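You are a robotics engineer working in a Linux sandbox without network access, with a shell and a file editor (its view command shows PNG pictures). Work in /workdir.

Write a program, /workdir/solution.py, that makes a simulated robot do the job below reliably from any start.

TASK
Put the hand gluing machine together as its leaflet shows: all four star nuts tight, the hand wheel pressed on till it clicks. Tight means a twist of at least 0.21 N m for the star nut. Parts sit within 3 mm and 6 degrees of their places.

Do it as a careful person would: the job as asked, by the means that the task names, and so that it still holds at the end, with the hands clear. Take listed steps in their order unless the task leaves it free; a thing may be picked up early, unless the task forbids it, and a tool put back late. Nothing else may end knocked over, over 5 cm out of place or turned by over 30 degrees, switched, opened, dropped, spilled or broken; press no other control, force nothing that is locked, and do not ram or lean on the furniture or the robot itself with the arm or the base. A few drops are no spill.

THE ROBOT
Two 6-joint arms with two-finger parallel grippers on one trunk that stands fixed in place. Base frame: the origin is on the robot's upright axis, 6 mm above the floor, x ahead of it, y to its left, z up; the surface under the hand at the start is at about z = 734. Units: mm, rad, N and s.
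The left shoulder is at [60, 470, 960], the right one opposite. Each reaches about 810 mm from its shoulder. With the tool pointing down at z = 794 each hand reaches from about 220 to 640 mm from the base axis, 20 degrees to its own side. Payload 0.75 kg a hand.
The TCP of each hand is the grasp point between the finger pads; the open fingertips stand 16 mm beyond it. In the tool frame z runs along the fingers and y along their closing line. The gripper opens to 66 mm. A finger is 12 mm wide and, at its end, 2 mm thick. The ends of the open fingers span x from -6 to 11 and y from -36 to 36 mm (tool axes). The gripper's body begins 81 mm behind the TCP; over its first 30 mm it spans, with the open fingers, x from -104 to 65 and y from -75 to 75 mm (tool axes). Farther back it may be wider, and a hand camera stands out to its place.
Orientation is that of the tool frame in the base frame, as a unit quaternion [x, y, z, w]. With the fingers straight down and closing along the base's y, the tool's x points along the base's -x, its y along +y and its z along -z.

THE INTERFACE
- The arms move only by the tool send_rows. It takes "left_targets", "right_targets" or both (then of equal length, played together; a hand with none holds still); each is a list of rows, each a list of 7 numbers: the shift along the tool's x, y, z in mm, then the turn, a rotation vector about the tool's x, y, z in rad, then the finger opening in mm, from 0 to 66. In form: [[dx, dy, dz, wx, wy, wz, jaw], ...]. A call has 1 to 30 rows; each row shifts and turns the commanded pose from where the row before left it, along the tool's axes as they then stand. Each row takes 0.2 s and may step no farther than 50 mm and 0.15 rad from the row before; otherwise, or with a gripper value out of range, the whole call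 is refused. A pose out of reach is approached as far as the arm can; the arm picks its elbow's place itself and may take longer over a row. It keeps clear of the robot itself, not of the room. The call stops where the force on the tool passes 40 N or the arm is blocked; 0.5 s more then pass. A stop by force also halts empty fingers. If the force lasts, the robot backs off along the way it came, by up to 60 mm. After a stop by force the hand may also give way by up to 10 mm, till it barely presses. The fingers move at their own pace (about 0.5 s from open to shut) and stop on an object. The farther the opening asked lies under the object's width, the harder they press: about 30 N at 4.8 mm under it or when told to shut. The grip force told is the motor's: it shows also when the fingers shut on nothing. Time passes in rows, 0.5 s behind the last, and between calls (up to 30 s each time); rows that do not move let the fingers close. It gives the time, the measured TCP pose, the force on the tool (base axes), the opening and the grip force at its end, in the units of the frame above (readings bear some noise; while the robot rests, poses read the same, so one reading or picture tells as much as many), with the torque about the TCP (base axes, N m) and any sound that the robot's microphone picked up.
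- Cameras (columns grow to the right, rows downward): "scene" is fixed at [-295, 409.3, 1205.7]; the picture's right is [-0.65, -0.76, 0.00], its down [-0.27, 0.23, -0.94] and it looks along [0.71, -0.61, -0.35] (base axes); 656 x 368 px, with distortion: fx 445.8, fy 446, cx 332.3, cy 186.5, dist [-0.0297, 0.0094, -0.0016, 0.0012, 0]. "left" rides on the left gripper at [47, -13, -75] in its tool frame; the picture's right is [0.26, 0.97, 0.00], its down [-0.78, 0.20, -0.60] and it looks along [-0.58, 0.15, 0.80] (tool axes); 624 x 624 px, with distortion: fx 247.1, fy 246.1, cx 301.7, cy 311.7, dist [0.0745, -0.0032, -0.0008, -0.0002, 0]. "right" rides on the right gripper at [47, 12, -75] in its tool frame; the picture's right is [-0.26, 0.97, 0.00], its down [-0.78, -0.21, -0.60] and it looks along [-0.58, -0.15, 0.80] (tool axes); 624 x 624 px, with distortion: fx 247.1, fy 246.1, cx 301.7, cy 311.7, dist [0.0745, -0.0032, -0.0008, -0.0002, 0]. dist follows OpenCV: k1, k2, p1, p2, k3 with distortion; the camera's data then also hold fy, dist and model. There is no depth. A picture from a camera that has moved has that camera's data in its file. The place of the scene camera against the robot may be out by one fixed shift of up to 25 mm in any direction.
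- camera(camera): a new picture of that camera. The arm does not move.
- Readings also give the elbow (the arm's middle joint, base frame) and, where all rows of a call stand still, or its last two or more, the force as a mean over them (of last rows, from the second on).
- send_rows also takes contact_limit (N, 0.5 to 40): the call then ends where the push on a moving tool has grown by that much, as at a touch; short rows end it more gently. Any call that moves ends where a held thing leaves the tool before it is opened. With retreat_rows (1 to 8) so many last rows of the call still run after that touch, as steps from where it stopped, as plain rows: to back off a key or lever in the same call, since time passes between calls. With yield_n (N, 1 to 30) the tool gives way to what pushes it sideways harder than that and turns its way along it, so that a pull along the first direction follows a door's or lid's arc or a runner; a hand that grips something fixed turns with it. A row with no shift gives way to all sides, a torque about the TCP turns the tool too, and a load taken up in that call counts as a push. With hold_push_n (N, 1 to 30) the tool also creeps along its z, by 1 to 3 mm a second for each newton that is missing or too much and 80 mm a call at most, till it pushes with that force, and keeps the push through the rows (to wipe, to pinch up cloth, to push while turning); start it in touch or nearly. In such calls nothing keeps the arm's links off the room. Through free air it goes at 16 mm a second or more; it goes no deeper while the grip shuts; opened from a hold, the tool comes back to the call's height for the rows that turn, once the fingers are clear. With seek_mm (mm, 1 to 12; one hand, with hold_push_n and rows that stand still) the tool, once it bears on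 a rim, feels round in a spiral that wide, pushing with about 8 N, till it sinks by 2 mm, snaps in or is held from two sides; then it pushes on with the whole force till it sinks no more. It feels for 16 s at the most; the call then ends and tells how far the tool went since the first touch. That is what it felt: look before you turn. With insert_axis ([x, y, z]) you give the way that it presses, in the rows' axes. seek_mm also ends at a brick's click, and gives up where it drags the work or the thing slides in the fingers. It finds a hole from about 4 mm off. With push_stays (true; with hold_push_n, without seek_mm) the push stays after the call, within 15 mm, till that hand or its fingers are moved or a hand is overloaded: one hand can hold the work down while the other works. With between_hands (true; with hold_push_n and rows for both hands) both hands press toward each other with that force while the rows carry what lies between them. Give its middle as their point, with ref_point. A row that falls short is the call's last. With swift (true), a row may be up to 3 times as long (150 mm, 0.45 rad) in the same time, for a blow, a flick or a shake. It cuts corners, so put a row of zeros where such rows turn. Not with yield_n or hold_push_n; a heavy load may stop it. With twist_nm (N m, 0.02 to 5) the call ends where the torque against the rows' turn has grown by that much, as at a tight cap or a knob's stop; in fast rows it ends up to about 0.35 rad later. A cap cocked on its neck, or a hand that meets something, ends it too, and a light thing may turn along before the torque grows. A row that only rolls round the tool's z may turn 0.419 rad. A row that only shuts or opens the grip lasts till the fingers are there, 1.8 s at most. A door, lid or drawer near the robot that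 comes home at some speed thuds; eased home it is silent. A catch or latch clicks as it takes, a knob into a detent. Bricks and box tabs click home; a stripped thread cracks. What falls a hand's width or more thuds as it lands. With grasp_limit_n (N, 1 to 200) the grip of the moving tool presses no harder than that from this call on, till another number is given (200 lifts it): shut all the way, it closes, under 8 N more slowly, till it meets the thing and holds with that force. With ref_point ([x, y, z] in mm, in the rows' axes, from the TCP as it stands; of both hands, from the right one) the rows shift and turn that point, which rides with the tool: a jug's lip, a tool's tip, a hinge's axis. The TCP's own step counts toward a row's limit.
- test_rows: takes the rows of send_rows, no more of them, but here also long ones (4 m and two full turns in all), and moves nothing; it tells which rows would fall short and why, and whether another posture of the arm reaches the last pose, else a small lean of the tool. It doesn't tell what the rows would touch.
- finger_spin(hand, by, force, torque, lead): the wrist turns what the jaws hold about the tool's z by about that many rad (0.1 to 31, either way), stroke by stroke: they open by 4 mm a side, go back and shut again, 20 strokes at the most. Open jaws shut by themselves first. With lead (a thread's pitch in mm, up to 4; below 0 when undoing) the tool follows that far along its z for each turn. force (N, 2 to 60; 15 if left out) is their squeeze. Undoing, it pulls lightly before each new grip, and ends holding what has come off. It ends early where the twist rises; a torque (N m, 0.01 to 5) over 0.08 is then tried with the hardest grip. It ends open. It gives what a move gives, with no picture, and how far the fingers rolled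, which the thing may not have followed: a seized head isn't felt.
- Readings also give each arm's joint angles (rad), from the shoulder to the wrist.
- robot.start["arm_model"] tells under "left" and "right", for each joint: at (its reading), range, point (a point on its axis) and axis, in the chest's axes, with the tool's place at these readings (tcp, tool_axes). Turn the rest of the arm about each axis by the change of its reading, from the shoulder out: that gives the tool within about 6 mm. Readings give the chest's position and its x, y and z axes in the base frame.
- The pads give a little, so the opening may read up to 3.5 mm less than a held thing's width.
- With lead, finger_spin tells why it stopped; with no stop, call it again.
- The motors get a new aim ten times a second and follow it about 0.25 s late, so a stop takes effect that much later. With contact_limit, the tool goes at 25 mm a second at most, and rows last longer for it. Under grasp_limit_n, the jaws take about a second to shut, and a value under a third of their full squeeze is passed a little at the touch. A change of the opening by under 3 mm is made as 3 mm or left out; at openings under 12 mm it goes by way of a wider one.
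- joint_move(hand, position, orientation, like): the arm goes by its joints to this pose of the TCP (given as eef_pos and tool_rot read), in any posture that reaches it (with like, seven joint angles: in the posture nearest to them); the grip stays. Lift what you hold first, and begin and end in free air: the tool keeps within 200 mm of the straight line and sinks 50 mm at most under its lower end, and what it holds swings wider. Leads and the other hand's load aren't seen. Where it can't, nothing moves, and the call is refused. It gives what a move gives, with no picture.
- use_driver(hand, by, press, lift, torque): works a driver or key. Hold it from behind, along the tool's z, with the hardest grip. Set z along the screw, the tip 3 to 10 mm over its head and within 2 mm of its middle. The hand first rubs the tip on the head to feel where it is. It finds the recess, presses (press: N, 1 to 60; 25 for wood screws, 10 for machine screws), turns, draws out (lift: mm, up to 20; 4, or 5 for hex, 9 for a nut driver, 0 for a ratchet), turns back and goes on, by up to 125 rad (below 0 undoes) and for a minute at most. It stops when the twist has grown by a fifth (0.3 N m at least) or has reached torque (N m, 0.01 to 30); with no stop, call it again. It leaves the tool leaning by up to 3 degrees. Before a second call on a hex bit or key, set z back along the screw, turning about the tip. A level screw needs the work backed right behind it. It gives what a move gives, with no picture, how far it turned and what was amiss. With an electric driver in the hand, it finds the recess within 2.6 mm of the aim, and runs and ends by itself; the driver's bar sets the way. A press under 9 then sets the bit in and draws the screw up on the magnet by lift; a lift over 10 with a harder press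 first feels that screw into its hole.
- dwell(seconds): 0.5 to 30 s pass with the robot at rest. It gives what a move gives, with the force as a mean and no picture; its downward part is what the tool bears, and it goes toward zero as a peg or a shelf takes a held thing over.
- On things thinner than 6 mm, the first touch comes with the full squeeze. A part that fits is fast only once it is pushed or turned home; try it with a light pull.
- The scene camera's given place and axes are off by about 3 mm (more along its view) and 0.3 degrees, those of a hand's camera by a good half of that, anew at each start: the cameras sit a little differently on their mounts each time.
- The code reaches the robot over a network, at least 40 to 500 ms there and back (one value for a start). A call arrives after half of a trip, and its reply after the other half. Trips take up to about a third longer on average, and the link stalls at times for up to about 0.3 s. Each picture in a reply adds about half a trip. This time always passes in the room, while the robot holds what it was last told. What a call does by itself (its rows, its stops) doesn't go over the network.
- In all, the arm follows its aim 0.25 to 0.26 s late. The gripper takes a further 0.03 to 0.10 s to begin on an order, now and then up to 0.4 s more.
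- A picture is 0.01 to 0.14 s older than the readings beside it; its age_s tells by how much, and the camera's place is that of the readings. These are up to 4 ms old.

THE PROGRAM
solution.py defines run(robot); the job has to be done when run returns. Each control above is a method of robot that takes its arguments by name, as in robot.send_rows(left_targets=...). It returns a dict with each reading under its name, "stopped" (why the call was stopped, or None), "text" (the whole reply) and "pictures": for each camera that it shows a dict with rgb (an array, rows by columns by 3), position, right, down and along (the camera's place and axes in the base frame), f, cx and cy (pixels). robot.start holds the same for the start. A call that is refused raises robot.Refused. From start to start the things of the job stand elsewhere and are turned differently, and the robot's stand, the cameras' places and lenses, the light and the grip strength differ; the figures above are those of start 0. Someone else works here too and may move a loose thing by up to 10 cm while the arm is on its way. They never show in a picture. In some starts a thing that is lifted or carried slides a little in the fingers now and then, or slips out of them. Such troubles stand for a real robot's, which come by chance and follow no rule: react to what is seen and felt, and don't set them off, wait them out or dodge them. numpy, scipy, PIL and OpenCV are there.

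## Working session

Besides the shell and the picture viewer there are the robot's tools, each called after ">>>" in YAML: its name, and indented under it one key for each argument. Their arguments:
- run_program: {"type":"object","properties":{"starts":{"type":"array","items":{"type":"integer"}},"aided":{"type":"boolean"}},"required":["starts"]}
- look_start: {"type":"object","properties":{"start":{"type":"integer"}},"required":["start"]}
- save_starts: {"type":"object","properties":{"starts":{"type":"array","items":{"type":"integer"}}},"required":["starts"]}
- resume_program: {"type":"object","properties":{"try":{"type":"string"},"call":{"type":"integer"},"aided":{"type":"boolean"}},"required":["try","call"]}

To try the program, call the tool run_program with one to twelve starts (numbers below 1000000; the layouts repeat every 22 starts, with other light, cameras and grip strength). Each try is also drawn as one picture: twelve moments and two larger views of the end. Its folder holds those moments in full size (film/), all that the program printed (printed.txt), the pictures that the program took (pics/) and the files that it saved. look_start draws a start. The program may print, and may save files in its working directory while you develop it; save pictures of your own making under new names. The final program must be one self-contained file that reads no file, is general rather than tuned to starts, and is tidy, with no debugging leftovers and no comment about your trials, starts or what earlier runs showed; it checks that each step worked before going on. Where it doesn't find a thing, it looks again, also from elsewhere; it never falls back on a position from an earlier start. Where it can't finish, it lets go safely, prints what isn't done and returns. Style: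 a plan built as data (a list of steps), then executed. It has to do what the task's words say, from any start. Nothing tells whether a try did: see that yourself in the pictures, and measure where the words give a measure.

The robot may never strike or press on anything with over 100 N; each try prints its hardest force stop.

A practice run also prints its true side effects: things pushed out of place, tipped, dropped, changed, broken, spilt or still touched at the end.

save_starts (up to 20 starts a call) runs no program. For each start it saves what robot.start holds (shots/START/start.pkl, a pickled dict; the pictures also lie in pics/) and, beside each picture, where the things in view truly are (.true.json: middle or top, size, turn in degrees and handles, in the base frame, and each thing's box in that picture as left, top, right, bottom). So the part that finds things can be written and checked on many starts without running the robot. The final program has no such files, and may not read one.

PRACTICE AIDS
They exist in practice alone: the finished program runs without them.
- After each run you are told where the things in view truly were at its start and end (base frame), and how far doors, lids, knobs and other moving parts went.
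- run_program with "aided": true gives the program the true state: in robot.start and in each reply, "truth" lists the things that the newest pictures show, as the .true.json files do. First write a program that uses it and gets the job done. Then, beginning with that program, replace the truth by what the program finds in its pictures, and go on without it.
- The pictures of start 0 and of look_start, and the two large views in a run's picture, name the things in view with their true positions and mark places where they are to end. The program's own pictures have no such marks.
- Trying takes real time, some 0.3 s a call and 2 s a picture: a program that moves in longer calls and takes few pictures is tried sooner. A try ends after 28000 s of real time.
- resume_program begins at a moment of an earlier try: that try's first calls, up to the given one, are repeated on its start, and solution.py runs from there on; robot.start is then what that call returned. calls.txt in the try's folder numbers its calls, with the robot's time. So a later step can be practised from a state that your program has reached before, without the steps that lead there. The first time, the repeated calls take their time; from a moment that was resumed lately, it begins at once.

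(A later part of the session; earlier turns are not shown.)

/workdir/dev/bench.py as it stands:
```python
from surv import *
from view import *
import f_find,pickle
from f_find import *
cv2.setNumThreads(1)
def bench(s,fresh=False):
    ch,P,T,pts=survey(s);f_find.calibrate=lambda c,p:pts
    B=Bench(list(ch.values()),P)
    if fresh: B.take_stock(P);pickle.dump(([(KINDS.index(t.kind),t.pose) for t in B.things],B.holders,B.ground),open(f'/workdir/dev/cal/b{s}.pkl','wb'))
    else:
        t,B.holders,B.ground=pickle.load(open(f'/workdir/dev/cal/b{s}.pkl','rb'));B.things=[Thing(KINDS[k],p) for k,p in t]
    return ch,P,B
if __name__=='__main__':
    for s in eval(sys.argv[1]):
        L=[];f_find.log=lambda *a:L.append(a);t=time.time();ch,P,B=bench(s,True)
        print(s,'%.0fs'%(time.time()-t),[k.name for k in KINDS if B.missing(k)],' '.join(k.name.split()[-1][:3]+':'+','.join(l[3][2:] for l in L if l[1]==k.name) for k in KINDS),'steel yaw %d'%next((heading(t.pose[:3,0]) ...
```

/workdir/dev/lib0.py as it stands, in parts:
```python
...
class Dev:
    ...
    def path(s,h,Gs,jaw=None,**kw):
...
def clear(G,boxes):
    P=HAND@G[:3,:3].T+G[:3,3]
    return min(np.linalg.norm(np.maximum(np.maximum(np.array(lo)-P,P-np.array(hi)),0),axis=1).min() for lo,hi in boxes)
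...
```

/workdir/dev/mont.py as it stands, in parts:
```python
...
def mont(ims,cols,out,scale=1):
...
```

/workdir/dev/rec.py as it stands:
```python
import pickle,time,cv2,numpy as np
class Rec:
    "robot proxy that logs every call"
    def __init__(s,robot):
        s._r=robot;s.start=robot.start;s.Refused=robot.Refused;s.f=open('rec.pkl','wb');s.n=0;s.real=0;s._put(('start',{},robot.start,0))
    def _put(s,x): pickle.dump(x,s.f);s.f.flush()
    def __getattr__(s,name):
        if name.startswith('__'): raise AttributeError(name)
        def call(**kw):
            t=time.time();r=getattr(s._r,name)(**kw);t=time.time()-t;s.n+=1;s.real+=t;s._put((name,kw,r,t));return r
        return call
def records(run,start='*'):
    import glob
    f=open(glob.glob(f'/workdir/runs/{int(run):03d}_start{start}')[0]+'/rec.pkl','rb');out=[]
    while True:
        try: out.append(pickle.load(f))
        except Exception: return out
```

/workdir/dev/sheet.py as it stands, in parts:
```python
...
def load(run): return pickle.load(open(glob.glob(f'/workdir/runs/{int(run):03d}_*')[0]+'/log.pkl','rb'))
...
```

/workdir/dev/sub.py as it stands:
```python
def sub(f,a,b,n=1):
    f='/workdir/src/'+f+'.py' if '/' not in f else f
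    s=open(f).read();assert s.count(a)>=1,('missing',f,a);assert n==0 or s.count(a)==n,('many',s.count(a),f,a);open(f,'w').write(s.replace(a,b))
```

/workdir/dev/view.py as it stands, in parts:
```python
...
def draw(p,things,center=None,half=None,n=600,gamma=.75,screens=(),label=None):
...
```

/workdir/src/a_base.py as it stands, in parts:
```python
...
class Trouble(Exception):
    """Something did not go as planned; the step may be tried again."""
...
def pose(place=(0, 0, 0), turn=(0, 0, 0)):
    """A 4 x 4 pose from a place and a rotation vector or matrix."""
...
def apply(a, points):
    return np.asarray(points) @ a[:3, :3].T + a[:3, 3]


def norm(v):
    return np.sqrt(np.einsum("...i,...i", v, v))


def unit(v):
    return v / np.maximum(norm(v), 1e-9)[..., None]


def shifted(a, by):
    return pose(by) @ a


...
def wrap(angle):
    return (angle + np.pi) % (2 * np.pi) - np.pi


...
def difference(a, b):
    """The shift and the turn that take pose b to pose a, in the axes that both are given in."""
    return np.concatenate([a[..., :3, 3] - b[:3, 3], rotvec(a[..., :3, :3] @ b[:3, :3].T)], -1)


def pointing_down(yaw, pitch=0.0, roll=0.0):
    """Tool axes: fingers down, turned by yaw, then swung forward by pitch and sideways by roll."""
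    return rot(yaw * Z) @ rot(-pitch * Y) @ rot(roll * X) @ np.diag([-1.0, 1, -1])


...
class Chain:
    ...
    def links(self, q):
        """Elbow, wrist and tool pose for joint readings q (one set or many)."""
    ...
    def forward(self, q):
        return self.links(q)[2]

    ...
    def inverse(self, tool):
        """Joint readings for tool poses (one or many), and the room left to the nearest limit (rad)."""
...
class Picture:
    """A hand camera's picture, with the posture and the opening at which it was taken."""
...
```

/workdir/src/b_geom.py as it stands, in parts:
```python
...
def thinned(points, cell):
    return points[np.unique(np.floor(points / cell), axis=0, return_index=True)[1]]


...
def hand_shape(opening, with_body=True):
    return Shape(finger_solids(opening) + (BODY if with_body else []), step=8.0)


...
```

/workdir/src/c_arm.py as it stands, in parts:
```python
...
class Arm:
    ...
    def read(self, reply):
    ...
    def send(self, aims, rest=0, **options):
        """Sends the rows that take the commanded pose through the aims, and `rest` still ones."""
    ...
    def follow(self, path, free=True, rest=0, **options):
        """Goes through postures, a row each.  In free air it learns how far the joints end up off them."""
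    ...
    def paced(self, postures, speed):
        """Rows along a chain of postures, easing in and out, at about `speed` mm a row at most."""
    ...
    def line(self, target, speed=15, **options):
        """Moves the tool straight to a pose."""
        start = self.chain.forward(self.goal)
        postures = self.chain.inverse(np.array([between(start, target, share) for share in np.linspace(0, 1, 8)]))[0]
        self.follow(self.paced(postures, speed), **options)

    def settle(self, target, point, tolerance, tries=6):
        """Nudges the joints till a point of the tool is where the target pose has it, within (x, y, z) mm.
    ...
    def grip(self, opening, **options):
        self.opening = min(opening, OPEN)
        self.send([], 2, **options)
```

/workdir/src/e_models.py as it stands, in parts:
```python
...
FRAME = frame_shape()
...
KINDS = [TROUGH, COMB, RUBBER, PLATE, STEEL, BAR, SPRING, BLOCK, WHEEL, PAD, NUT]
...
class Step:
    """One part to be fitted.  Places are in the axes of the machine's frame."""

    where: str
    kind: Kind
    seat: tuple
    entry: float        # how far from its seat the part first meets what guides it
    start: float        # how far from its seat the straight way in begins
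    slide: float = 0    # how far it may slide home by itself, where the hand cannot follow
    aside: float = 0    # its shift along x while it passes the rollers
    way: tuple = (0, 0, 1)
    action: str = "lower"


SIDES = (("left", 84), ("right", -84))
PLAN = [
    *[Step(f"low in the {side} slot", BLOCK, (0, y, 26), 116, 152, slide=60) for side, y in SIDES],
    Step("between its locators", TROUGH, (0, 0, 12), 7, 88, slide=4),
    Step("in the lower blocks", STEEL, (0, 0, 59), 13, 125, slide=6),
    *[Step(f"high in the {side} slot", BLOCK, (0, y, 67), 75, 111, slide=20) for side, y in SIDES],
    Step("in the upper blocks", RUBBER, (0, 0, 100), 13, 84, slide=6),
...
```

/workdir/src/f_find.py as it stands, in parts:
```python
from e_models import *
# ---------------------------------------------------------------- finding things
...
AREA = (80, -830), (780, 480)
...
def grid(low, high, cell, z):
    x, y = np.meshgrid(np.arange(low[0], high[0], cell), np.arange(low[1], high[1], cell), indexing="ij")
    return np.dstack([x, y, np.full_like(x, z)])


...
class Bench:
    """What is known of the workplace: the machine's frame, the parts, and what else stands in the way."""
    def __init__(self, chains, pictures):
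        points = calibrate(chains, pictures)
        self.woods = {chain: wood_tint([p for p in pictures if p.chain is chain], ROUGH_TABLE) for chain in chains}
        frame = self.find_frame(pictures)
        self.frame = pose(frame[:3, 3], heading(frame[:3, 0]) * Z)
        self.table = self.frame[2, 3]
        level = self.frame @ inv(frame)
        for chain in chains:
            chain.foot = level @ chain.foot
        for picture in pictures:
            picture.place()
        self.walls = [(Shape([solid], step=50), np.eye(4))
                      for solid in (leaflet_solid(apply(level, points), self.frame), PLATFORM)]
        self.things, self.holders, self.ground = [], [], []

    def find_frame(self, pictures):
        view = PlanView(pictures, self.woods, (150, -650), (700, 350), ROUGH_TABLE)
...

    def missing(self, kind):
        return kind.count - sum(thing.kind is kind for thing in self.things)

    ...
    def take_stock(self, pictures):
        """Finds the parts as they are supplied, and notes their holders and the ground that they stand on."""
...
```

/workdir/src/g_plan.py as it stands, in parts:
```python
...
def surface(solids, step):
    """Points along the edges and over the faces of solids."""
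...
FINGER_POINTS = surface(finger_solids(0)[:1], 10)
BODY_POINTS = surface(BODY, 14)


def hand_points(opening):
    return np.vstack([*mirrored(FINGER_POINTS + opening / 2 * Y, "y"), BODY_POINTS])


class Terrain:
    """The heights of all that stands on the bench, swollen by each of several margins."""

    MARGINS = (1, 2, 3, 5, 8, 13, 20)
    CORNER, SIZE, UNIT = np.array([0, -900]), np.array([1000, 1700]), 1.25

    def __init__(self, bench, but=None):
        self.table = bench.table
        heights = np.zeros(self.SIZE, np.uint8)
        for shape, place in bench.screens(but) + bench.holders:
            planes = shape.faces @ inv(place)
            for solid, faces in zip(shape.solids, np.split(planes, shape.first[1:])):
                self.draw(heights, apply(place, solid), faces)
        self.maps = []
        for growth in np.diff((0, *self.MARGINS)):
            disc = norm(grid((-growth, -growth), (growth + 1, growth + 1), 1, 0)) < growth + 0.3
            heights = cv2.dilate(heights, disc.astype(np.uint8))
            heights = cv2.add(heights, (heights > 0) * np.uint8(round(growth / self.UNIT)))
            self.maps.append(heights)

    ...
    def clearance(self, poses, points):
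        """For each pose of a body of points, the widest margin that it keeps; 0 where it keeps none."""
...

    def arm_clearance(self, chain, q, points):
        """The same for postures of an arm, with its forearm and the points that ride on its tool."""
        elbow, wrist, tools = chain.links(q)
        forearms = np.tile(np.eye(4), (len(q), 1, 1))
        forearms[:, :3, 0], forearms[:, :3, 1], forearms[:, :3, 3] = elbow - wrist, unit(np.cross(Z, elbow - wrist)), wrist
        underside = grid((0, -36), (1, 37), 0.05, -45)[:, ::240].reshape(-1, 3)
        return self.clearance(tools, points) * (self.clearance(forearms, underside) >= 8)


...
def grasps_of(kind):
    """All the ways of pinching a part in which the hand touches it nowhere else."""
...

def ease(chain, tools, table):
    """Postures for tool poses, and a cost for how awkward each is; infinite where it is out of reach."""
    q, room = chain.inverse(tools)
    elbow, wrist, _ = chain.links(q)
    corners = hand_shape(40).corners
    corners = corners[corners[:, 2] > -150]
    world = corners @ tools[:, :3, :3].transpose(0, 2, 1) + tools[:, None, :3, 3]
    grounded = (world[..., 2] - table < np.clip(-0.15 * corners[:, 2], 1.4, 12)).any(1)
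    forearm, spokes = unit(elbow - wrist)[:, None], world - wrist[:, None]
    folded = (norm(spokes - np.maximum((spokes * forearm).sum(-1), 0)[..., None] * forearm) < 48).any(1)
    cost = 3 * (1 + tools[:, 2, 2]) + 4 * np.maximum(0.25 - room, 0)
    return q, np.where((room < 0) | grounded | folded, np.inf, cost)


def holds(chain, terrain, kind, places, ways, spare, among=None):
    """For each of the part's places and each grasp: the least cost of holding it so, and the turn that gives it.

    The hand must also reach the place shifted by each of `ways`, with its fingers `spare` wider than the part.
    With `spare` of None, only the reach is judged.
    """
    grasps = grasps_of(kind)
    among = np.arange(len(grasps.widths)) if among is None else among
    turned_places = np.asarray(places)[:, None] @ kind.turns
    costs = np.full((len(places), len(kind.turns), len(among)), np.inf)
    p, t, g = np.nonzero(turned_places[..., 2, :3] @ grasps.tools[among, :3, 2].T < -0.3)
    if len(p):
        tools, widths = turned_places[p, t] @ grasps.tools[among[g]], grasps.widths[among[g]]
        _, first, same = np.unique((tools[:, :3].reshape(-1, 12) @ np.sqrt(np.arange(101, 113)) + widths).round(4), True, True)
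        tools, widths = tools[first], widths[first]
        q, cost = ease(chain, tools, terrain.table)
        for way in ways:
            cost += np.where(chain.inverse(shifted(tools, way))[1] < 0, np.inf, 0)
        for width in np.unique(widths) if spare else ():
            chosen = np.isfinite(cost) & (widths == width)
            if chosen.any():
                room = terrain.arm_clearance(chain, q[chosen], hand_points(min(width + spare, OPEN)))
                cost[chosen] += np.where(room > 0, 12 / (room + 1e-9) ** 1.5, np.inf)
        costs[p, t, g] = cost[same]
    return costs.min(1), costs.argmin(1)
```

```bash
cd /workdir && python - <<'E'
import sys;sys.path[:0]=['dev']
from sub import sub
sub('c_arm','''        return 1e-3 * (self.way * play - sag) - self.bias
''','''        return 1e-3 * (self.way * play - sag)
''')
sub('c_arm','''        self.goal, self.way, self.adrift = self.angles, np.zeros(6), True
''','''        self.goal, self.way, self.bias, self.adrift = self.angles, np.zeros(6), np.zeros(6), True
''')
sub('c_arm','''        self.send(self.nominal.forward(np.clip(aims, *self.nominal.range.T)), rest, **options)
        if free:
            self.bias = np.clip(self.bias + self.angles - self.goal, -0.05, 0.05)
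            self.goal = self.angles
''','''        aims = self.nominal.forward(np.clip(aims, *self.nominal.range.T))
        aims[:, :3, :3], aims[:, :3, 3] = rot(-self.bias[3:]) @ aims[:, :3, :3], aims[:, :3, 3] - self.bias[:3]
        self.send(aims, rest, **options)
        log("      >", len(path), self.miss() * [1, 1, 1, 1e3, 1e3, 1e3], "F", np.array(self.reply[self.name + "_force"]), "w", self.width, self.heard)  #DEV
        if free:
            self.learn()

    def miss(self):
        return difference(*self.nominal.forward(np.array([self.angles, self.goal])))

    def learn(self):
        """Takes the present miss as one that later moves are to make up for."""
        limit = np.repeat([10, 0.04], 3)
        self.bias, self.goal = np.clip(self.bias + self.miss(), -limit, limit), self.angles
''')
sub('c_arm','''        self.width = reply[self.name + "_grip_width"]
''','''        self.width = reply[self.name + "_grip_width"]
        self.heard = [l for l in reply["text"].split("\\n") if not l.startswith(("t:", "left_", "right_", "chest"))] or ""  #DEV
''')
E
cd dev && python - <<'E'
from rec import *
R=records(15,2)
print(R[1][2]['text']);print(R[1][2].keys())
for run in (5,6,8,9,10):
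    try:
        for n,k,r,t in records(run):
            if n in('finger_spin',) : print(run,k,r['text'][:400],'...',r['text'][-300:]);break
    except Exception as e: print(run,e)
E
ls ../runs/015_start2 ../runs/015_start2/pics | head -30; head -5 ../runs/015_start2/calls.txt; grep -l finger_spin ../runs/*/calls.txt
```

```text
t: 4.2
left_eef_pos: [379.6, 200.3, 1049.0]
left_tool_rot: [0.654, 0.642, -0.282, 0.284]
left_force: [5.7, -2.0, 1.1]
left_wrist_torque: [0.05, 0.08, -0.12]
left_grip_width: 66.0
left_grasp_force: 0.1
left_joint angles: [0.367, -0.021, 0.0, 1.848, 0.859, 1.133, -1.536]
left_elbow: [110.1, 450.9, 1260.9]
right_eef_pos: [294.3, -197.0, 1098.9]
right_tool_rot: [0.0, 1.0, -0.004, -0.003]
right_force: [-0.3, -0.2, 0.1]
right_wrist_torque: [0.02, 0.03, 0.0]
right_grip_width: 66.0
right_grasp_force: 0.1
right_joint angles: [0.862, 0.016, 0.0, 1.422, 0.0, 1.714, 0.86]
right_elbow: [101.9, -421.0, 1258.8]
left joints allow a turn about the tool's z of: [1.396, -4.538]
chest position: [-0.2, 0.0, 959.9]
chest axes: [[1.0, 0.0, 0.0], [0.0, 1.0, 0.0], [0.0, 0.0, 1.0]]
dict_keys(['stopped', 'text', 't', 'left_eef_pos', 'left_tool_rot', 'left_force', 'left_wrist_torque', 'left_grip_width', 'left_grasp_force', 'left_joint angles', 'left_elbow', 'right_eef_pos', 'right_tool_rot', 'right_force', 'right_wrist_torque', 'right_grip_width', 'right_grasp_force', 'right_joint angles', 'right_elbow', "left joints allow a turn about the tool's z of", 'chest position', 'chest axes', 'truth', 'pictures'])
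5 [Errno 2] No such file or directory: '/workdir/runs/005_start0/rec.pkl'
6 [Errno 2] No such file or directory: '/workdir/runs/006_start2/rec.pkl'
8 [Errno 2] No such file or directory: '/workdir/runs/008_start2/rec.pkl'
9 [Errno 2] No such file or directory: '/workdir/runs/009_start2/rec.pkl'
../runs/015_start2:
calls.txt
film
film.png
pics
printed.txt
rec.pkl
solution.py

../runs/015_start2/pics:
000_left.json
000_left.png
000_right.json
000_right.png
000_scene.json
000_scene.png
011_left.json
011_left.png
020_left.json
020_left.png
025_left.json
025_left.png
034_left.json
034_left.png
044_left.json
044_left.png
052_left.json
052_left.png
063_left.json
063_left.png
1 4.2 s send_rows
2 6.6 s send_rows
3 7.5 s send_rows
4 8.3 s send_rows
5 9.2 s send_rows
```

```bash
cd /workdir && python - <<'E'
import sys;sys.path[:0]=['dev']
from sub import sub
s=open('src/g_plan.py').read()
i=s.index('def ease(')
s=s[:i]+'''def ease(chain, tools, table):
    """Postures for tool poses, and a cost for how awkward each is; infinite where it is out of reach."""
    q, room = chain.inverse(tools)
    cost = 3 * (1 + tools[:, 2, 2]) + 5 * np.maximum(0.25 - room, 0) + 8 * np.maximum(0.8 - q[:, 2], 0)
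    cost[room < 0] = np.inf
    if (room >= 0).any():
        heights = tools[room >= 0, 2, :3] @ HAND_CORNERS.T + tools[room >= 0, 2, 3:] - table
        grounded = (heights < np.clip(-0.15 * HAND_CORNERS[:, 2], 1.4, 12)).any(1)
        cost[room >= 0] += np.where(grounded | folded(chain, q[room >= 0]), np.inf, 0)
    return q, cost


def holds(chain, terrain, kind, places, lift, spare, among):
    """The cost of holding a part, for each of its places, each of its turns and each grasp `among` its grasps.

    There must be room for fingers `spare` wider than the part, and reach to shift it by `lift`.
    """
    grasps = grasps_of(kind)
    turned_places = np.asarray(places)[:, None] @ kind.turns
    costs = np.full((len(places), len(kind.turns), len(among)), np.inf)
    p, t, g = np.nonzero(turned_places[..., 2, :3] @ grasps.tools[among, :3, 2].T < -0.3)
    if len(p):
        tools, widths = turned_places[p, t] @ grasps.tools[among[g]], grasps.widths[among[g]]
        _, first, same = np.unique((tools[:, :3].reshape(-1, 12) @ np.sqrt(np.arange(101, 113)) + widths).round(4), True, True)
        tools, widths = tools[first], widths[first]
        q, cost = ease(chain, tools, terrain.table)
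        lifted, room = chain.inverse(shifted(tools, lift))
        cost[(room < 0) | (abs(lifted - q).max(1) > 1.2)] = np.inf
        for width in np.unique(widths[np.isfinite(cost)]):
            chosen = np.isfinite(cost) & (widths == width)
            room = terrain.arm_clearance(chain, q[chosen], hand_points(min(width + spare, OPEN)))
            cost[chosen] += np.where(room > 0, 12 / (room + 1e-9) ** 1.5, np.inf)
        costs[p, t, g] = cost[same]
    return costs


# ---------------------------------------------------------------- choosing moves

@dataclass
class Move:
    """How one arm takes a part from where it is to where it lets it go."""

    cost: float
    chain: Chain = None
    thing: Thing = None
    grasp: int = 0
    origin: np.ndarray = None
    target: np.ndarray = None
    drop: float = 0     # how far short of the target the hand lets go


COST = operator.attrgetter("cost")
NO_MOVE = Move(np.inf)
PICK_SPARE, RELEASE_SPARE = 11, 8


def pick_costs(bench, chain, thing):
    """The cost of picking a part up, for each of its turns and each grasp."""
    handicaps = grasps_of(thing.kind).handicaps
    return holds(chain, bench.terrain(thing), thing.kind, [thing.pose], 45 * Z, PICK_SPARE, np.arange(len(handicaps)))[0] + handicaps


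def seat_costs(bench, chain, step):
    """The cost of fitting a part, for each of the step's drops, each turn and each grasp."""
    handicaps = grasps_of(step.kind).handicaps
    square = np.flatnonzero(handicaps < ROUGH)
    seat, way = bench.frame @ pose(step.seat), bench.frame[:3, :3] @ step.way
    costs = np.full((len(step.drops), len(step.kind.turns), len(handicaps)), np.inf)
    for cost, drop in zip(costs, step.drops):
        cost[:, square] = holds(chain, bench.terrain(), step.kind, [shifted(seat, drop * way)], (step.start - drop) * way,
                                RELEASE_SPARE, square)[0] + 1.5 * drop / max(step.slide, 1)
    if step.action == "screw":
        stroke = np.cumprod([np.roll(costs, n, axis=1) < costs + 4 for n in range(1, 7)], axis=0).sum(0)
        costs += np.array([np.inf, 4, 2.5, 1.5, 1, 0.5, 0])[stroke]
    return costs


def best_move(chain, thing, picks, puts, places, drops):
    """The cheapest move, from the costs of picking the part up and of putting it down at each of the places."""
    total = picks.min(0) + puts
    place, turn, grasp = np.unravel_index(total.argmin(), total.shape)
    turns = thing.kind.turns
    return Move(total.min(), chain, thing, grasp, thing.pose @ turns[picks[:, grasp].argmin()], places[place] @ turns[turn], drops[place])


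def spread(costs, tools, count):
    """The numbers of so many cheap grasps that differ from each other."""
    costs, chosen = costs.copy(), []
    while len(chosen) < count and np.isfinite(costs.min()):
        chosen.append(costs.argmin())
        costs += 1.5 * np.exp(-2 * ((tools - tools[chosen[-1]])[:, :3, :3] ** 2).sum((1, 2)))
        costs[chosen[-1]] = np.inf
    return np.array(chosen, int)


def free_spots(bench, thing, rests, count, rng):
    """Poses on free ground among the parts, at which the part could be set down as in one of `rests`."""
    shape, hull = thing.kind.shape, ConvexHull(bench.ground).equations
    spots = grid(*AREA, 12.0, bench.table).reshape(-1, 3)
    spots = spots[(spots[:, :2] @ hull[:, :2].T + hull[:, 2]).max(1) < 15]
    rests = [shifted(rest, -apply(rest, shape.middle) * [1, 1, 0]) for rest in rests]
    places = np.array([pose(spot, rng.uniform(0, 2 * np.pi) * Z) @ rng.choice(rests) for spot in rng.choice(spots, 12 * count)])
    return places[bench.terrain(thing).clearance(places, thinned(shape.cloud, 10)) >= 13][:count]


def staging(bench, picks, thing, needs, rests, rng):
    """The best move that sets a part down where it can be taken again with one of the grasps that are needed.

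    `picks` and `needs` hold, for each arm, the cost of each grasp now and afterwards.
    """
    kind, grasps = thing.kind, grasps_of(thing.kind)
    places = free_spots(bench, thing, rests, 1200 // (2 + len(kind.turns)), rng)
    if not len(places):
        return NO_MOVE
    after = np.full(len(places), 60.0)
    for chain, need in needs.items():
        need = need + grasps.handicaps
        among = spread(need, grasps.tools, 12)
        costs = holds(chain, bench.terrain(thing), kind, places, 45 * Z, PICK_SPARE + 4, among) + need[among]
        after = np.minimum(after, costs.min((1, 2), initial=np.inf))
    order = np.argsort(after)[:len(places) // 2 + 1]
    places, after, moves = places[order], after[order], [NO_MOVE]
    for chain, pick in picks.items():
        among = spread(pick.min(0), grasps.tools, 16)
        puts = np.full((len(places), *pick.shape), np.inf, np.float32)
        puts[..., among] = holds(chain, bench.terrain(thing), kind, places, 45 * Z, PICK_SPARE + 4, among) + after[:, None, None]
        moves.append(best_move(chain, thing, pick, puts, places, np.zeros(len(places))))
    return min(moves, key=COST)


# ---------------------------------------------------------------- finding a way through the air

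def raised(chain, q, height):
    """A posture like q with the hand so much higher, drawn in where the arm would not reach."""
    _, wrist, tool = chain.links(q)
    reach = wrist - chain.foot[:3, 3]
    longest = max(norm(reach) - 3, 0.95 * (chain.upper + chain.fore))
    share = np.sqrt(longest ** 2 - (reach[2] + height) ** 2) / norm(reach[:2])
    high = chain.inverse(shifted(tool, height * Z + min(share - 1, 0) * reach * [1, 1, 0]))[0]
    return np.clip(q + wrap(high - q), chain.range[:, 0] + 0.03, chain.range[:, 1] - 0.03)


def route(chain, terrain, start, goal, points):
    """Postures that lead from start to goal: up, across over everything, and down."""
    def sampled(a, b):
        return np.linspace(a, b, int(norm((b - a) * [50, 50, 40, 20, 20, 10])) + 2)

    def margin(q, sag=0):
        return (terrain.arm_clearance(chain, q, points, sag) * ~folded(chain, q)).min()

    def flying(q):
        tools = chain.forward(q)
        return (tools[:, 2, :3] @ points.T + tools[:, 2, 3:]).min() > terrain.table + 58 and margin(q, 10)

    def ladder(q):
        rungs, least = [q], min(margin(q[None]), 5)
        for height in (20, 25, 30, 30, 35, 40, 45, 50):
            higher = raised(chain, rungs[-1], height)
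            if margin(sampled(rungs[-1], higher)) < least:
                break
            rungs.append(higher)
        return [(rungs[:n + 1], flying(rung[None])) for n, rung in enumerate(rungs)]

    pairs = sorted(itertools.product(ladder(start), ladder(goal)), key=lambda pair: len(pair[0][0]) + len(pair[1][0]))
    middle = chain.inverse(parked(chain))[0]
    for wanted, detour in itertools.product((20, 8), (False, True)):
        for (up, first), (down, last) in pairs:
            via = [np.where([0, 1, 1, 1, 1, 0], middle, (up[-1] + down[-1]) / 2)] * detour
            legs = itertools.pairwise([up[-1], *via, down[-1]])
            if min(first, last) >= wanted and all(flying(sampled(a, b)) >= wanted for a, b in legs):
                return up + via + down[::-1]
    raise Trouble("there is no free way for the arm")


def parked(chain):
    return pose((330, chain.shoulder[1], 1050), pointing_down(0))
'''
open('src/g_plan.py','w').write(s)
sub('g_plan','''BODY_POINTS = surface(BODY, 14)
''','''BODY_POINTS = surface(BODY, 14)
HAND_CORNERS = hand_shape(40).corners[hand_shape(40).corners[:, 2] > -150]
''')
sub('g_plan','''class Terrain:''','''def folded(chain, q):
    """For each posture, whether the hand comes too near its own forearm."""
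    elbow, wrist, tools = chain.links(q)
    forearm = np.einsum("ni,nij->nj", unit(elbow - wrist), tools[:, :3, :3])
    spokes = HAND_CORNERS + chain.hand * Z
    return ((spokes ** 2).sum(1) - np.maximum(forearm @ spokes.T, 0) ** 2 < 48 ** 2).any(1)


class Terrain:''')
sub('g_plan','def arm_clearance(self, chain, q, points):','def arm_clearance(self, chain, q, points, sag=0):')
sub('g_plan','return self.clearance(tools, points) *','return self.clearance(shifted(tools, -sag * Z), points) *')
sub('g_plan','''    def __init__(self, bench, but=None):
        self.table = bench.table
        heights = np.zeros(self.SIZE, np.uint8)
        for shape, place in bench.screens(but) + bench.holders:''','''    def __init__(self, table, obstacles):
        self.table = table
        heights = np.zeros(self.SIZE, np.uint8)
        for shape, place in obstacles:''')
sub('f_find','''    def missing(self, kind):''','''    def terrain(self, but=None):
        """The terrain without one of the parts; the last one is kept while nothing moves."""
        obstacles = self.screens(but) + self.holders
        state = np.array([place for _, place in obstacles]).tobytes()
        if state != self.kept[0]:
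            self.kept = state, Terrain(self.table, obstacles)
        return self.kept[1]

    def missing(self, kind):''')
sub('f_find','''        self.things, self.holders, self.ground = [], [], []
''','''        self.things, self.holders, self.ground = [], [], []
        self.kept = None, None
''')
sub('e_models','''    action: str = "lower"
''','''    action: str = "lower"

    @property
    def drops(self):
        return np.unique(np.linspace(0, self.slide, 2 + int(self.slide / 12)))
''')
open('src/g_plan.py','a').write('import f_find; f_find.Terrain = Terrain  #DEV\n')
E
cat > src/h_work.py <<'E'
from g_plan import *
# ---------------------------------------------------------------- handling parts

def show(*a):  #DEV
    for f in SHOW: f(*a)  #DEV
SHOW = []  #DEV
def mm(v): return v * [1, 1, 1, 1 / DEG, 1 / DEG, 1 / DEG]  #DEV
class Lost(Trouble):
    """A part is not where it was thought to be."""


class Worker(Arm):
    """An arm that picks parts up, measures them in its fingers, and puts them in place."""

    def __init__(self, robot, name):
        super().__init__(robot, name)
        self.bench = None
        self.load = None        # the part in the fingers
        self.held = np.eye(4)   # its pose in the tool's axes
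        self.hold_width = 0.0

    def travel(self, tool):
        """Takes the hand, with what it holds, over everything to a pose."""
        points = hand_points(max(self.width, self.opening) + 3)
        if self.load:
            points = np.vstack([points, apply(self.held, thinned(self.load.kind.shape.cloud, 8))])
        goal = self.chain.inverse(tool)[0]
        if abs(goal - self.goal).max() > 0.02:
            self.follow(self.paced(route(self.chain, self.bench.terrain(), self.goal, goal, points), 38), rest=1)

    def measure(self, thing, pictures):
        """Refines the pose of a loose part."""
        shape = thing.kind.shape
        slack = np.array([6, 6, 2, 0.01, 0.01, 0.15])
        place, score = fit(shape, thing.pose, pictures, slack, screens=self.bench.screens(thing), reach=4)
        log("   measure", thing.kind.name, mm(difference(place, thing.pose)), "%.2f" % score)  #DEV
        show("measure", pictures[-1], [(shape, place)], score)  #DEV
        if score < 0.7 * thing.kind.proof:
            raise Lost(f"the {thing.kind.name} is not where it was")
        thing.pose = place

    def measure_load(self, picture):
        """Refines the pose of the part in the fingers."""
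        shape, prior = self.load.kind.shape, picture.tool @ self.held
        slack = np.array([2, 0.7, 2, 0.015, 0.06, 0.015])
        place, score = fit(shape, prior, [picture], slack, picture.tool @ pose((3, 0, 9)), self.bench.screens())
        log("   in hand", mm(difference(inv(picture.tool) @ place, self.held)), "%.2f" % score)  #DEV
        show("inhand", picture, [(shape, place)], score)  #DEV
        self.held = inv(picture.tool) @ place

    def sighted_frame(self, pictures, frame, point):
        """The machine's frame as this arm sees it from near a point of it."""
        screens = self.bench.screens()[1:] + ([(self.load.kind.shape, pictures[-1].tool @ self.held)] if self.load else [])
        slack = np.array([3, 3, 3, 0.005, 0.005, 0.005])
        place, score = fit(FRAME, frame, pictures, slack, frame @ pose(point), screens)
        log("   frame", mm(difference(inv(frame) @ place @ pose(point), pose(point))), "%.2f" % score)  #DEV
        show("frame", pictures[-1], [(FRAME, place)] + screens[-1:], score)  #DEV
        return place if score > 0.3 else frame

    def pick(self, move):
        """Closes in on a part under the camera's eye, pinches it and lifts it clear."""
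        thing, grasps = move.thing, grasps_of(move.thing.kind)
        grasp, width = grasps.tools[move.grasp], grasps.widths[move.grasp]
        thing.pose = move.origin
        tool = thing.pose @ grasp
        roomy = self.bench.terrain(thing).clearance(tool[None], hand_points(width + 18))[0] >= 5
        self.opening = min(width + (18 if roomy else PICK_SPARE), OPEN)
        rim = apply(thing.pose, thing.kind.shape.corners)[:, 2].max() - apply(tool, hand_points(self.opening))[:, 2].min()
        above = (min(rim, 25) + 4) * unit(Z - tool[2, 1] * tool[:3, 1])
        self.travel(shifted(tool, above + 25 * Z))
        pictures = [self.picture()]
        self.measure(thing, pictures)
        self.line(shifted(thing.pose @ grasp, above))
        self.measure(thing, pictures + [self.picture()])
        tool = thing.pose @ grasp
        self.settle(shifted(tool, above), 10 * Z, (1.5, 1.5, 3))
        self.line(tool, 10)
        self.settle(tool, 10 * Z, (1, 1, 1.2), 3)
        slip = difference(inv(tool) @ self.tool, np.eye(4))
        self.grip(0)
        log("   gripped", self.width, width, mm(slip))  #DEV
        if not -4.5 < self.width - width < 3 and not (grasps.handicaps[move.grasp] > ROUGH and self.width > 12):
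            self.release(OPEN, above)
            raise Lost(f"the fingers missed the {thing.kind.name}")
        self.bench.things.remove(thing)
        self.load, self.hold_width = thing, self.width
        self.held = inv(grasp @ pose(slip[:3] * [1, 0, 1], slip[3:] * Y))
        self.line(shifted(self.tool, 35 * Z), 10)
        self.measure_load(self.picture())

    def release(self, opening, away):
        """Stops pressing, opens the fingers and draws the hand back."""
        self.grip(opening)
        self.load = None
        self.line(shifted(self.tool, away), 12)

    def advance(self, target, way, speed=5):
        """Moves the held part to a pose against `way`; returns by how much something keeps it back."""
        self.line(target @ inv(self.held), speed, free=False)
        lag = self.miss()[:3] @ way
        if lag < 2:
            self.learn()
        return lag

    def set_down(self, move):
        """Sets the held part down on the bench."""
        thing = self.load
        self.travel(shifted(move.target, 35 * Z) @ inv(self.held))
        self.measure_load(self.picture())
        above = shifted(move.target, 6 * Z) @ inv(self.held)
        self.line(above)
        self.settle(above, self.held[:3, 3], (2, 2, 2))
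        for depth in (1, 4, 7):
            if self.advance(shifted(move.target, -depth * Z), Z) > 1.5:
                break
        thing.pose = shifted(move.target, difference(self.tool @ self.held, move.target)[:3] * [1, 1, 0])
        self.bench.things.append(thing)
        self.release(self.hold_width + PICK_SPARE + 2, 45 * Z)
        self.measure(thing, [self.picture()])

    def line_up(self, move, step):
        """Brings the held part just before the mouth of its seat; returns the frame as seen from there."""
        frame, seat, way = self.bench.frame, inv(self.bench.frame) @ move.target, np.array(step.way)
        self.travel(frame @ shifted(seat, step.start * way + step.aside * X) @ inv(self.held))
        for stops in ([step.start * way + step.aside * X, (step.entry + 12) * way + step.aside * X, (step.entry + 4) * way], []):
            picture = self.picture()
            self.measure_load(picture)
            frame = self.sighted_frame([picture], frame, step.seat + step.entry * way)
            for stop in stops:
                self.line(frame @ shifted(seat, stop) @ inv(self.held), 12)
        return frame

    def insert(self, target, way, entry, end):
        """Feeds the held part in till it is `end` short of the target or stuck; returns how far short it is."""
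        def height():
            return (apply(self.tool, self.held[:3, 3]) - target[:3, 3]) @ way

        self.settle(shifted(target, (entry + 2.5) * way) @ inv(self.held), self.held[:3, 3], 0.6 + abs(way))
        across = np.linalg.svd(way[None])[2][1:]
        nudges = iter([radius * np.array([np.cos(2.4 * n), np.sin(2.4 * n)]) @ across for n, radius in enumerate(np.linspace(1.5, 4, 9))])
        nudge, stride = np.zeros(3), 8
        while height() > end + 1.2:
            aim = max(height() - stride, end - 2.5)
            lag = self.advance(shifted(target, aim * way + nudge), way, stride / 2)
            log("    insert", "aim %.1f at %.1f" % (aim, height()), mm(difference(inv(target) @ self.tool @ self.held, np.eye(4))))  #DEV
            stride = 16 if lag < 2 else 7
            if lag > 3.5 and height() > end + 1.2:
                nudge = next(nudges, None)
                if nudge is None or height() < end + 2.2:
                    break
        return height()

    def check_seat(self, thing, step, frame):
        picture = self.picture()
        frame = self.sighted_frame([picture], frame, step.seat)
        seat = frame @ inv(self.bench.frame) @ thing.pose
        place, score = fit(thing.kind.shape, seat, [picture], np.array([3, 3, 5, 0.05, 0.05, 0.05]), screens=self.bench.screens(thing))
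        log("   SEAT", thing.kind.name, mm(difference(inv(frame) @ place, inv(frame) @ seat)), "%.2f" % score)  #DEV
        show("seat", picture, [(thing.kind.shape, place)], score)  #DEV

    def lower(self, move, step):
        """Lowers the held part into its seat and lets go."""
        thing, frame = self.load, self.line_up(move, step)
        target, way = frame @ inv(self.bench.frame) @ move.target, frame[:3, :3] @ step.way
        short = self.insert(target, way, step.entry, move.drop)
        log("   short", short, move.drop)  #DEV
        thing.pose, thing.fitted = move.target, True
        self.bench.things.append(thing)
        self.release(grasps_of(thing.kind).widths[move.grasp] + RELEASE_SPARE, 30 * Z)
        self.check_seat(thing, step, frame)
E
cat > src/i_job.py <<'E'
from h_work import *
# ---------------------------------------------------------------- the job

SURVEY = {  # places of the hand, with yaw, pitch and roll in degrees
    "left": [(300, 150, 1030, 135, -45, -15), (450, 250, 1030, 165, -30, 0), (450, 250, 1030, 180, -30, 15),
             (400, 50, 980, -165, -45, -15), (350, 200, 980, -90, -15, 15), (450, -50, 980, -75, 30, 15),
             (400, -50, 980, 105, -30, 0), (300, 200, 980, 0, -15, -30), (450, 300, 1030, 15, 0, -30)],
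    "right": [(450, -400, 980, -75, -15, 30), (450, -250, 980, -105, -45, 0), (450, -100, 980, -75, 30, 15),
              (450, -500, 1000, 180, -30, -15), (400, -650, 980, -165, -45, 15), (350, -500, 1030, -135, -45, 15),
              (300, -650, 980, -150, -45, -15), (350, -600, 980, 15, -30, 0), (250, -650, 1030, -15, 30, 30),
              (400, -650, 980, 105, -15, -30), (450, -150, 980, 120, -15, 0), (400, 0, 980, -150, -45, -15),
              (250, -200, 1030, -165, -45, 15), (300, -300, 980, 135, -30, -30), (300, -500, 980, 90, -45, 0)],
}


class Job:
    def __init__(self, robot):
        self.workers = {worker.chain: worker for worker in (Worker(robot, name) for name in SURVEY)}
        self.rng = np.random.default_rng(0)
        self.bench = None

    def survey(self):
        """Pictures of the whole bench from high above it, by one arm after the other."""
        def go(worker, tool, rest):
            worker.follow(worker.paced(np.linspace(worker.goal, worker.nominal.inverse(tool)[0], 12), 38), rest=rest)

        pictures = []
        for worker, other in itertools.permutations(self.workers.values()):
            go(other, parked(other.chain), 0)
            for view in np.array(SURVEY[worker.name]):
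                go(worker, pose(view[:3], pointing_down(*view[3:] * DEG)), 3)
                pictures.append(worker.picture())
        return pictures

    def prepare(self):
        pictures = self.survey()
        self.bench = Bench(list(self.workers), pictures)
        for worker in self.workers.values():
            worker.bench = self.bench
            worker.read(worker.reply)
        self.bench.take_stock(pictures)

    def call(self, chain):
        """The arm that is to work next, once the other one is out of its way."""
        for other in self.workers.values():
            if other.chain is not chain and norm(difference(other.tool, parked(other.chain))[:3]) > 30:
                other.travel(parked(other.chain))
        return self.workers[chain]

    def choose(self, step):
        """The best next move for a step, and whether it fits the part or only sets it down for a better grasp."""
        bench = self.bench
        seats = {chain: seat_costs(bench, chain, step) for chain in self.workers}
        picks = {thing: {chain: pick_costs(bench, chain, thing) for chain in self.workers}
                 for thing in bench.things if thing.kind is step.kind and not thing.fitted}
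        places = [bench.frame @ pose(step.seat)] * len(step.drops)
        direct = min((best_move(chain, thing, picks[thing][chain], seats[chain], places, step.drops)
                      for thing in picks for chain in seats), key=COST)
        ease_of = {thing: min(cost.min() for cost in picks[thing].values()) for thing in picks}
        thing = min(ease_of, key=ease_of.get)
        if direct.cost > ease_of[thing] + min(cost.min() for cost in seats.values()) + 3:
            needs = {chain: cost.min((0, 1)) for chain, cost in seats.items()}
            staged = staging(bench, picks[thing], thing, needs, [pose(-step.kind.shape.low[2] * Z)], self.rng)
            if staged.cost + 2 < direct.cost:
                return staged, False
        return direct, True

    def carry_out(self, step):
        for _ in range(4):
            move, final = self.choose(step)
            if not np.isfinite(move.cost):
                raise Trouble(f"no grasp was found for the {step.kind.name}")
            worker = self.call(move.chain)
            log("MOVE", step.kind.name, step.where, worker.name, "cost %.1f" % move.cost, "final", final, "drop", move.drop, "grasp", mm(difference(grasps_of(step.kind).tools[move.grasp], pose(turn=pointing_down(0)))), "t", worker.reply["t"])  #DEV
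            worker.pick(move)
            if final:
                return getattr(worker, step.action)(move, step)
            worker.set_down(move)
E
cat > dev/t16.py <<'E'
# dry run of the planner on cached benches
from bench import *
from i_job import *
import i_job
for s in eval(sys.argv[1]):
    ch,P,B=bench(s);t0=time.time();out=[];J=Job.__new__(Job);J.workers={c:h for h,c in ch.items()};J.bench=B;J.rng=np.random.default_rng(0)
    Q={c:c.inverse(parked(c))[0] for c in ch.values()};tr=0
    for st in PLAN:
        o=st.kind.name.split()[-1][:3]+':'
        for _ in range(3):
            m,fin=J.choose(st)
            if not np.isfinite(m.cost):o+='X';break
            o+='%.0f%s'%(m.cost,J.workers[m.chain][0])+('v%d'%m.drop if m.drop else '');G=grasps_of(st.kind);g=G.tools[m.grasp];c=m.chain;t=time.time()
            try:
                pts=hand_points(G.widths[m.grasp]+14);q=c.inverse(shifted(m.origin@g,40*Z))[0];route(c,B.terrain(),Q[c],q,pts)
                pts=np.vstack([hand_points(G.widths[m.grasp]+3),apply(inv(g),thinned(st.kind.shape.cloud,8))]);q2=c.inverse(shifted(m.target@g,B.frame[:3,:3]@st.way*st.start if fin else 35*Z))[0];route(c,B.terrain(m.thing),q,q2,pts);Q[c]=q2
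            except Trouble:o+='!route'
            tr+=time.time()-t;m.thing.pose=m.target
            if fin:m.thing.fitted=True;break
            o+='>'
        out.append(o)
    print(s,'%.0fs(%.0f)'%(time.time()-t0,tr),' '.join(out),flush=True)
E
cd dev && export OMP_NUM_THREADS=1 && (python t16.py "range(0,22,2)" > /tmp/o1 2>&1 & python t16.py "range(1,22,2)" > /tmp/o2 2>&1; wait; cat /tmp/o1 /tmp/o2)
```

```text
0 14s(4) blo:2rv50 blo:4rv50 tro:4r rol:5r blo:5rv10 blo:5l>1rv10 rol:0r pad:3rv14 pad:5rv14 spr:2r spr:2l>1r bar:61l>61l>2r bar:62l>61l>2r nut:1r nut:1r nut:2r nut:2r com:2r pla:3r whe:2r
2 8s(3) blo:2rv50 blo:4rv50 tro:4r rol:5rv6 blo:3rv10 blo:4r>1rv10 rol:0r pad:3rv14 pad:4rv14 spr:1r spr:2r bar:3r bar:63l>61l>61l> nut:1r nut:1r nut:1r nut:1r com:2r pla:3r whe:2r
4 9s(3) blo:3l>2rv50 blo:5r>2rv50 tro:4r rol:3r blo:4rv10 blo:X rol:0r pad:3rv14 pad:4rv14 spr:3r spr:X bar:61l>2r bar:64l>3r nut:1r nut:1r nut:1r nut:1l>1r com:2r pla:4r whe:3r
6 8s(3) blo:4lv50 blo:6rv50 tro:4r rol:3r blo:4lv10 blo:4l>1rv10 rol:0r pad:6lv14 pad:X spr:4l spr:2l>1r bar:4l bar:61l>61l>61l> nut:5r nut:4r nut:1r nut:2r com:3r!route pla:3r whe:2r
8 9s(3) blo:3rv50!route blo:3rv60 tro:4r rol:3r blo:5l>1rv10 blo:5r>1rv10 rol:0r pad:3rv14 pad:10r>3rv14 spr:2r spr:4r bar:61l>61l>61l> bar:61l>2r nut:1r nut:1r nut:2r nut:2r com:2r pla:3r whe:2r
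10 7s(3) blo:2rv50 blo:2rv50 tro:4r rol:2r blo:2rv10 blo:4r>1rv10 rol:0r pad:3rv14 pad:3rv14 spr:1r spr:2r bar:2r bar:62l>2r nut:1r nut:1r nut:1r nut:1r com:2r pla:3r whe:2r
12 11s(4) blo:4lv50 blo:2l>2rv50 tro:4r rol:3r blo:4l>2rv10 blo:3l>1rv10 rol:0r pad:3rv14 pad:4l>3rv14 spr:2r spr:3r bar:3l bar:61l>61l>61l> nut:5r nut:2r nut:2r nut:2l>1r com:8rv4!route pla:5r whe:2r
14 9s(3) blo:2rv50 blo:2rv50 tro:4r rol:4r blo:2rv10 blo:3r>1rv10 rol:0r pad:3rv14 pad:4rv14 spr:1r spr:3r bar:4r bar:61l>61l>3r nut:1r nut:1r nut:1r nut:2r com:2r pla:3r whe:3r>1r
16 9s(3) blo:2rv50 blo:3rv50 tro:X rol:2r blo:3rv10 blo:6l>1rv10 rol:0r pad:3rv14 pad:3rv14 spr:2r spr:3l>1r bar:5r bar:70l>61l>10r nut:1r nut:1r nut:1r nut:2r com:2r pla:3r whe:2r
Traceback (most recent call last):
  File "/workdir/dev/t16.py", line 11, in <module>
    m,fin=J.choose(st)
          ~~~~~~~~^^^^
  File "/workdir/src/i_job.py", line 57, in choose
    direct = min((best_move(chain, thing, picks[thing][chain], seats[chain], places, step.drops)
ValueError: min() iterable argument is empty
1 13s(3) blo:4lv60 blo:3l>3rv50 tro:6r!route rol:8rv6 blo:3lv10 blo:4l>2rv10 rol:1r pad:4lv14 pad:3l>3rv14 spr:3r spr:X bar:3l bar:61l>61l>61l> nut:7l nut:5l nut:4r nut:1r com:X pla:4l!route whe:2r
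3 9s(3) blo:4lv30 blo:5l>2rv50 tro:4r rol:4r blo:4lv10 blo:4l>1rv10 rol:0r pad:3l>3rv14 pad:16l>3rv14 spr:4l spr:4l>1r bar:6l bar:61l>2r nut:4r nut:3r nut:3r nut:14r com:2r!route pla:4l!route whe:2r
5 9s(3) blo:3rv50!route blo:4rv50 tro:4r rol:3r blo:4l>1rv10 blo:6l>1rv10 rol:0r pad:3rv14 pad:5r>3rv14 spr:1r spr:3r bar:6r bar:62l>61l>61l> nut:1r nut:1r nut:1r nut:1r com:2r pla:3r whe:2r
7 10s(3) blo:5rv50 blo:2l>2rv50 tro:5r rol:4rv6 blo:5rv10 blo:4l>1rv10 rol:0r pad:3rv14 pad:3l>3rv14 spr:3r spr:2l>1r bar:4r bar:61l>61l>61l> nut:1r nut:1r nut:1r nut:1l>1r com:2r pla:3r whe:2r
9 9s(3) blo:4rv60 blo:4rv50 tro:6rv4 rol:3r blo:3l>1rv10 blo:6l>2rv10 rol:0r pad:3rv14 pad:3l>3rv14 spr:2r spr:3r bar:8l bar:62l>61l>3r nut:1r nut:1r nut:2r nut:2r com:2r pla:3r whe:2r
11 7s(2) blo:2rv50 blo:3rv50 tro:4r rol:3r blo:2rv10 blo:6rv10!route rol:0r pad:3rv14 pad:4rv14 spr:2r spr:3r bar:4r!route bar:61l>5r nut:1r nut:1r nut:2r nut:2r com:2r pla:3r whe:2r
13 9s(3) blo:4lv50 blo:2l>2rv50 tro:4r rol:6r blo:4l>3rv10 blo:3l>1rv10 rol:1r pad:4rv14 pad:X spr:2r spr:1l>1r bar:3l bar:64l>61l>61l> nut:6l nut:5r nut:3r nut:23l>1r com:X pla:5l!route whe:2r
15 9s(3) blo:5rv50 blo:7rv50 tro:4r rol:4rv6 blo:5rv10 blo:X rol:0r pad:5r>3rv14 pad:X spr:1r spr:1r bar:62l>61l>61l> bar:62l>61l>61l> nut:1r nut:1r nut:1r nut:3r!route com:2r pla:3r whe:2r
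17 9s(3) blo:2rv50 blo:3rv50 tro:4r rol:2r blo:3rv10!route blo:4r>1rv10 rol:0r pad:5rv14 pad:3l>3rv14 spr:1r spr:1r bar:2r bar:70l>4r nut:1r nut:1r nut:2r nut:2r com:2r pla:3r whe:2r
19 10s(4) blo:2rv50 blo:4rv50 tro:4r rol:5r blo:5r>1rv10 blo:6r>1rv10 rol:0r pad:3rv14 pad:5l>3rv14 spr:1r spr:2r bar:61l>61l>61l> bar:2r nut:1r nut:1r nut:2r nut:1l>1r com:2r pla:4r whe:3r>1r
21 10s(3) blo:2rv50 blo:3rv50!route tro:4r rol:5rv6 blo:2rv10 blo:5rv10!route rol:0r pad:4rv14 pad:5rv14 spr:3r spr:4r bar:64l>62l>62l> bar:62l>62l>62l> nut:1r nut:1r nut:1r nut:1r com:3r pla:3r whe:2r
```

```bash
cd /workdir && python - <<'E'
import sys;sys.path[:0]=['dev']
from sub import sub
sub('g_plan','''        heights = tools[room >= 0, 2, :3] @ HAND_CORNERS.T + tools[room >= 0, 2, 3:] - table
        grounded = (heights < np.clip(-0.15 * HAND_CORNERS[:, 2], 1.4, 12)).any(1)
        cost[room >= 0] += np.where(grounded | folded(chain, q[room >= 0]), np.inf, 0)
''','''        cost[room >= 0] += np.where(grounded(tools[room >= 0], table) | folded(chain, q[room >= 0]), np.inf, 0)
''')
sub('g_plan','''def folded(chain, q):''','''def grounded(tools, table):
    """For each pose of the tool, whether the hand comes too near the bench."""
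    heights = tools[:, 2, :3] @ HAND_CORNERS.T + tools[:, 2, 3:] - table
    return (heights < np.clip(-0.15 * HAND_CORNERS[:, 2], 1.4, 12)).any(1)


def folded(chain, q):''')
sub('g_plan','''        need = need + grasps.handicaps
''','''        need = np.where(grounded(grasps.tools, kind.shape.low[2]), np.inf, need + grasps.handicaps)
''')
E
cat > dev/devrun.py <<'E'
"""development wrapper: logging, overlays, snapshots"""
import sys,os,pickle,time,glob,traceback;sys.path[:0]=['/workdir/dev','/workdir/src']
from i_job import *
import i_job,h_work,f_find
from view import draw
cv2.setNumThreads(1)
try:
    import ctypes
    for l in glob.glob(os.path.dirname(np.__file__)+'/../numpy.libs/*openblas*'): ctypes.CDLL(l).scipy_openblas_set_num_threads64_(1)
except Exception as e: print(e)
np.set_printoptions(suppress=True,precision=1,linewidth=200)
class Count:
    def __init__(s,robot,n=0): s._r=robot;s.start=robot.start;s.Refused=robot.Refused;s.n=n;s.f=open('rec.pkl','wb');s.truth=None
    def __getattr__(s,name):
        if name.startswith('__'): raise AttributeError(name)
        def call(**kw):
            r=getattr(s._r,name)(**kw);s.n+=1;s.truth=r.get('truth') or s.truth
            pickle.dump((name,kw,{k:v for k,v in r.items() if k!='pictures'},s.n),s.f);s.f.flush();return r
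        return call
FIX=[*KINDS,*PLAN,FRAME,*[k.shape for k in KINDS]]
def dump(obj,path):
    class P(pickle.Pickler):
        def persistent_id(s,o):
            if isinstance(o,Count):return 'robot'
            if isinstance(o,Terrain):return 'none'
            for i,f in enumerate(FIX):
                if o is f:return i
    P(open(path,'wb')).dump(obj)
def load(path,robot=None):
    class U(pickle.Unpickler):
        def persistent_load(s,i):return robot if i=='robot' else None if i=='none' else FIX[i]
    o=U(open(path,'rb')).load()
    return o
def rundir(run,start='*'):return glob.glob(f'/workdir/runs/{int(run):03d}_*start{start}')[0]
class D:robot=None;job=None
def setup(robot,n=0):
    D.robot=robot=Count(robot,n);LOG[0]=True;os.makedirs('dbg',exist_ok=True);os.makedirs('snap',exist_ok=True);os.makedirs('pk',exist_ok=True)
    f=open('log.txt','w');import a_base
    a_base.print=lambda *a,**k:print('%4d'%robot.n,*a,file=f,flush=True)
    def sh(label,p,things,score):
        c=things[-1] if label=='frame' and things[-1][0] is not FRAME else things[0]
        cv2.imwrite('dbg/%04d_%s.jpg'%(robot.n,label),draw(p,things,center=apply(c[1],c[0].middle),half=min(c[0].radius*1.2+(25 if label=='frame' else 8),110),n=420,label='%d %s %.2f'%(robot.n,label,score)))
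    SHOW[:]=[sh];old=Arm.picture
    def pic(s):
        p=old(s);p.id=robot.n;pickle.dump((s.name,p.angles,p.opening,p.focal,p.middle,p.dist),open('pk/%d'%p.id,'wb'));return p
    Arm.picture=pic
    return robot
def snap(*extra):
    dump((D.job,extra),'snap/%d.pkl'%D.robot.n);log('SNAP')
def resume(robot,run,start,n):
    robot=setup(robot,n);D.job,extra=load(rundir(run,start)+'/snap/%d.pkl'%n,robot);D.job.bench.kept=None,None
    return D.job,extra
def getpic(run,start,n,job):
    d=rundir(run,start);name,angles,opening,f,m,dist=pickle.load(open(d+'/pk/%d'%n,'rb'))
    rgb=cv2.imread(glob.glob(d+'/pics/*%03d_%s.*g'%(n,name))[0])[...,::-1]
    p=Picture(dict(rgb=rgb,f=f[0],fy=f[1],cx=m[0],cy=m[1],dist=dist),next(w.chain for w in job.workers.values() if w.name==name),angles,opening);p.id=n;return p
E
cat > solution.py <<'E'
import sys; sys.path[:0]=['/workdir/dev']
from devrun import *
def run(robot):
    D.job=J=Job(setup(robot));J.prepare()
    for st in PLAN[:13]:
        snap(st);J.carry_out(st)
    snap()
E
cat > dev/m.py <<'E'
import sys,glob,cv2
from mont import mont
d=glob.glob(f'/workdir/runs/{int(sys.argv[1]):03d}_*start{sys.argv[2]}')[0];pat=sys.argv[3] if len(sys.argv)>3 else '';a,b=(int(sys.argv[4]),int(sys.argv[5])) if len(sys.argv)>5 else(0,99999)
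F=[f for f in sorted(glob.glob(d+'/dbg/*.jpg')) if any(p in f.split('/')[-1] for p in pat.split(',')) and a<=int(f.split('/')[-1][:4])<=b][:24]
mont([cv2.imread(f) if len(F)<=12 else cv2.resize(cv2.imread(f),(320,320),interpolation=cv2.INTER_AREA) for f in F],min(len(F),4) if len(F)<=12 else 6,'/tmp/a.png')
E
cat dev/mont.py
```

```text
import cv2,sys,numpy as np
def mont(ims,cols,out,scale=1):
    ims=[cv2.imread(i) if isinstance(i,str) else i for i in ims]
    h=max(i.shape[0] for i in ims);w=max(i.shape[1] for i in ims)
    rows=(len(ims)+cols-1)//cols
    M=np.zeros((rows*h,cols*w,3),np.uint8)
    for k,i in enumerate(ims):
        M[k//cols*h:k//cols*h+i.shape[0],k%cols*w:k%cols*w+i.shape[1]]=i
    if scale!=1: M=cv2.resize(M,None,fx=scale,fy=scale,interpolation=cv2.INTER_AREA if scale<1 else cv2.INTER_CUBIC)
    cv2.imwrite(out,M)
if __name__=='__main__':
    mont(sys.argv[4:],int(sys.argv[2]),sys.argv[1],float(sys.argv[3]))
```

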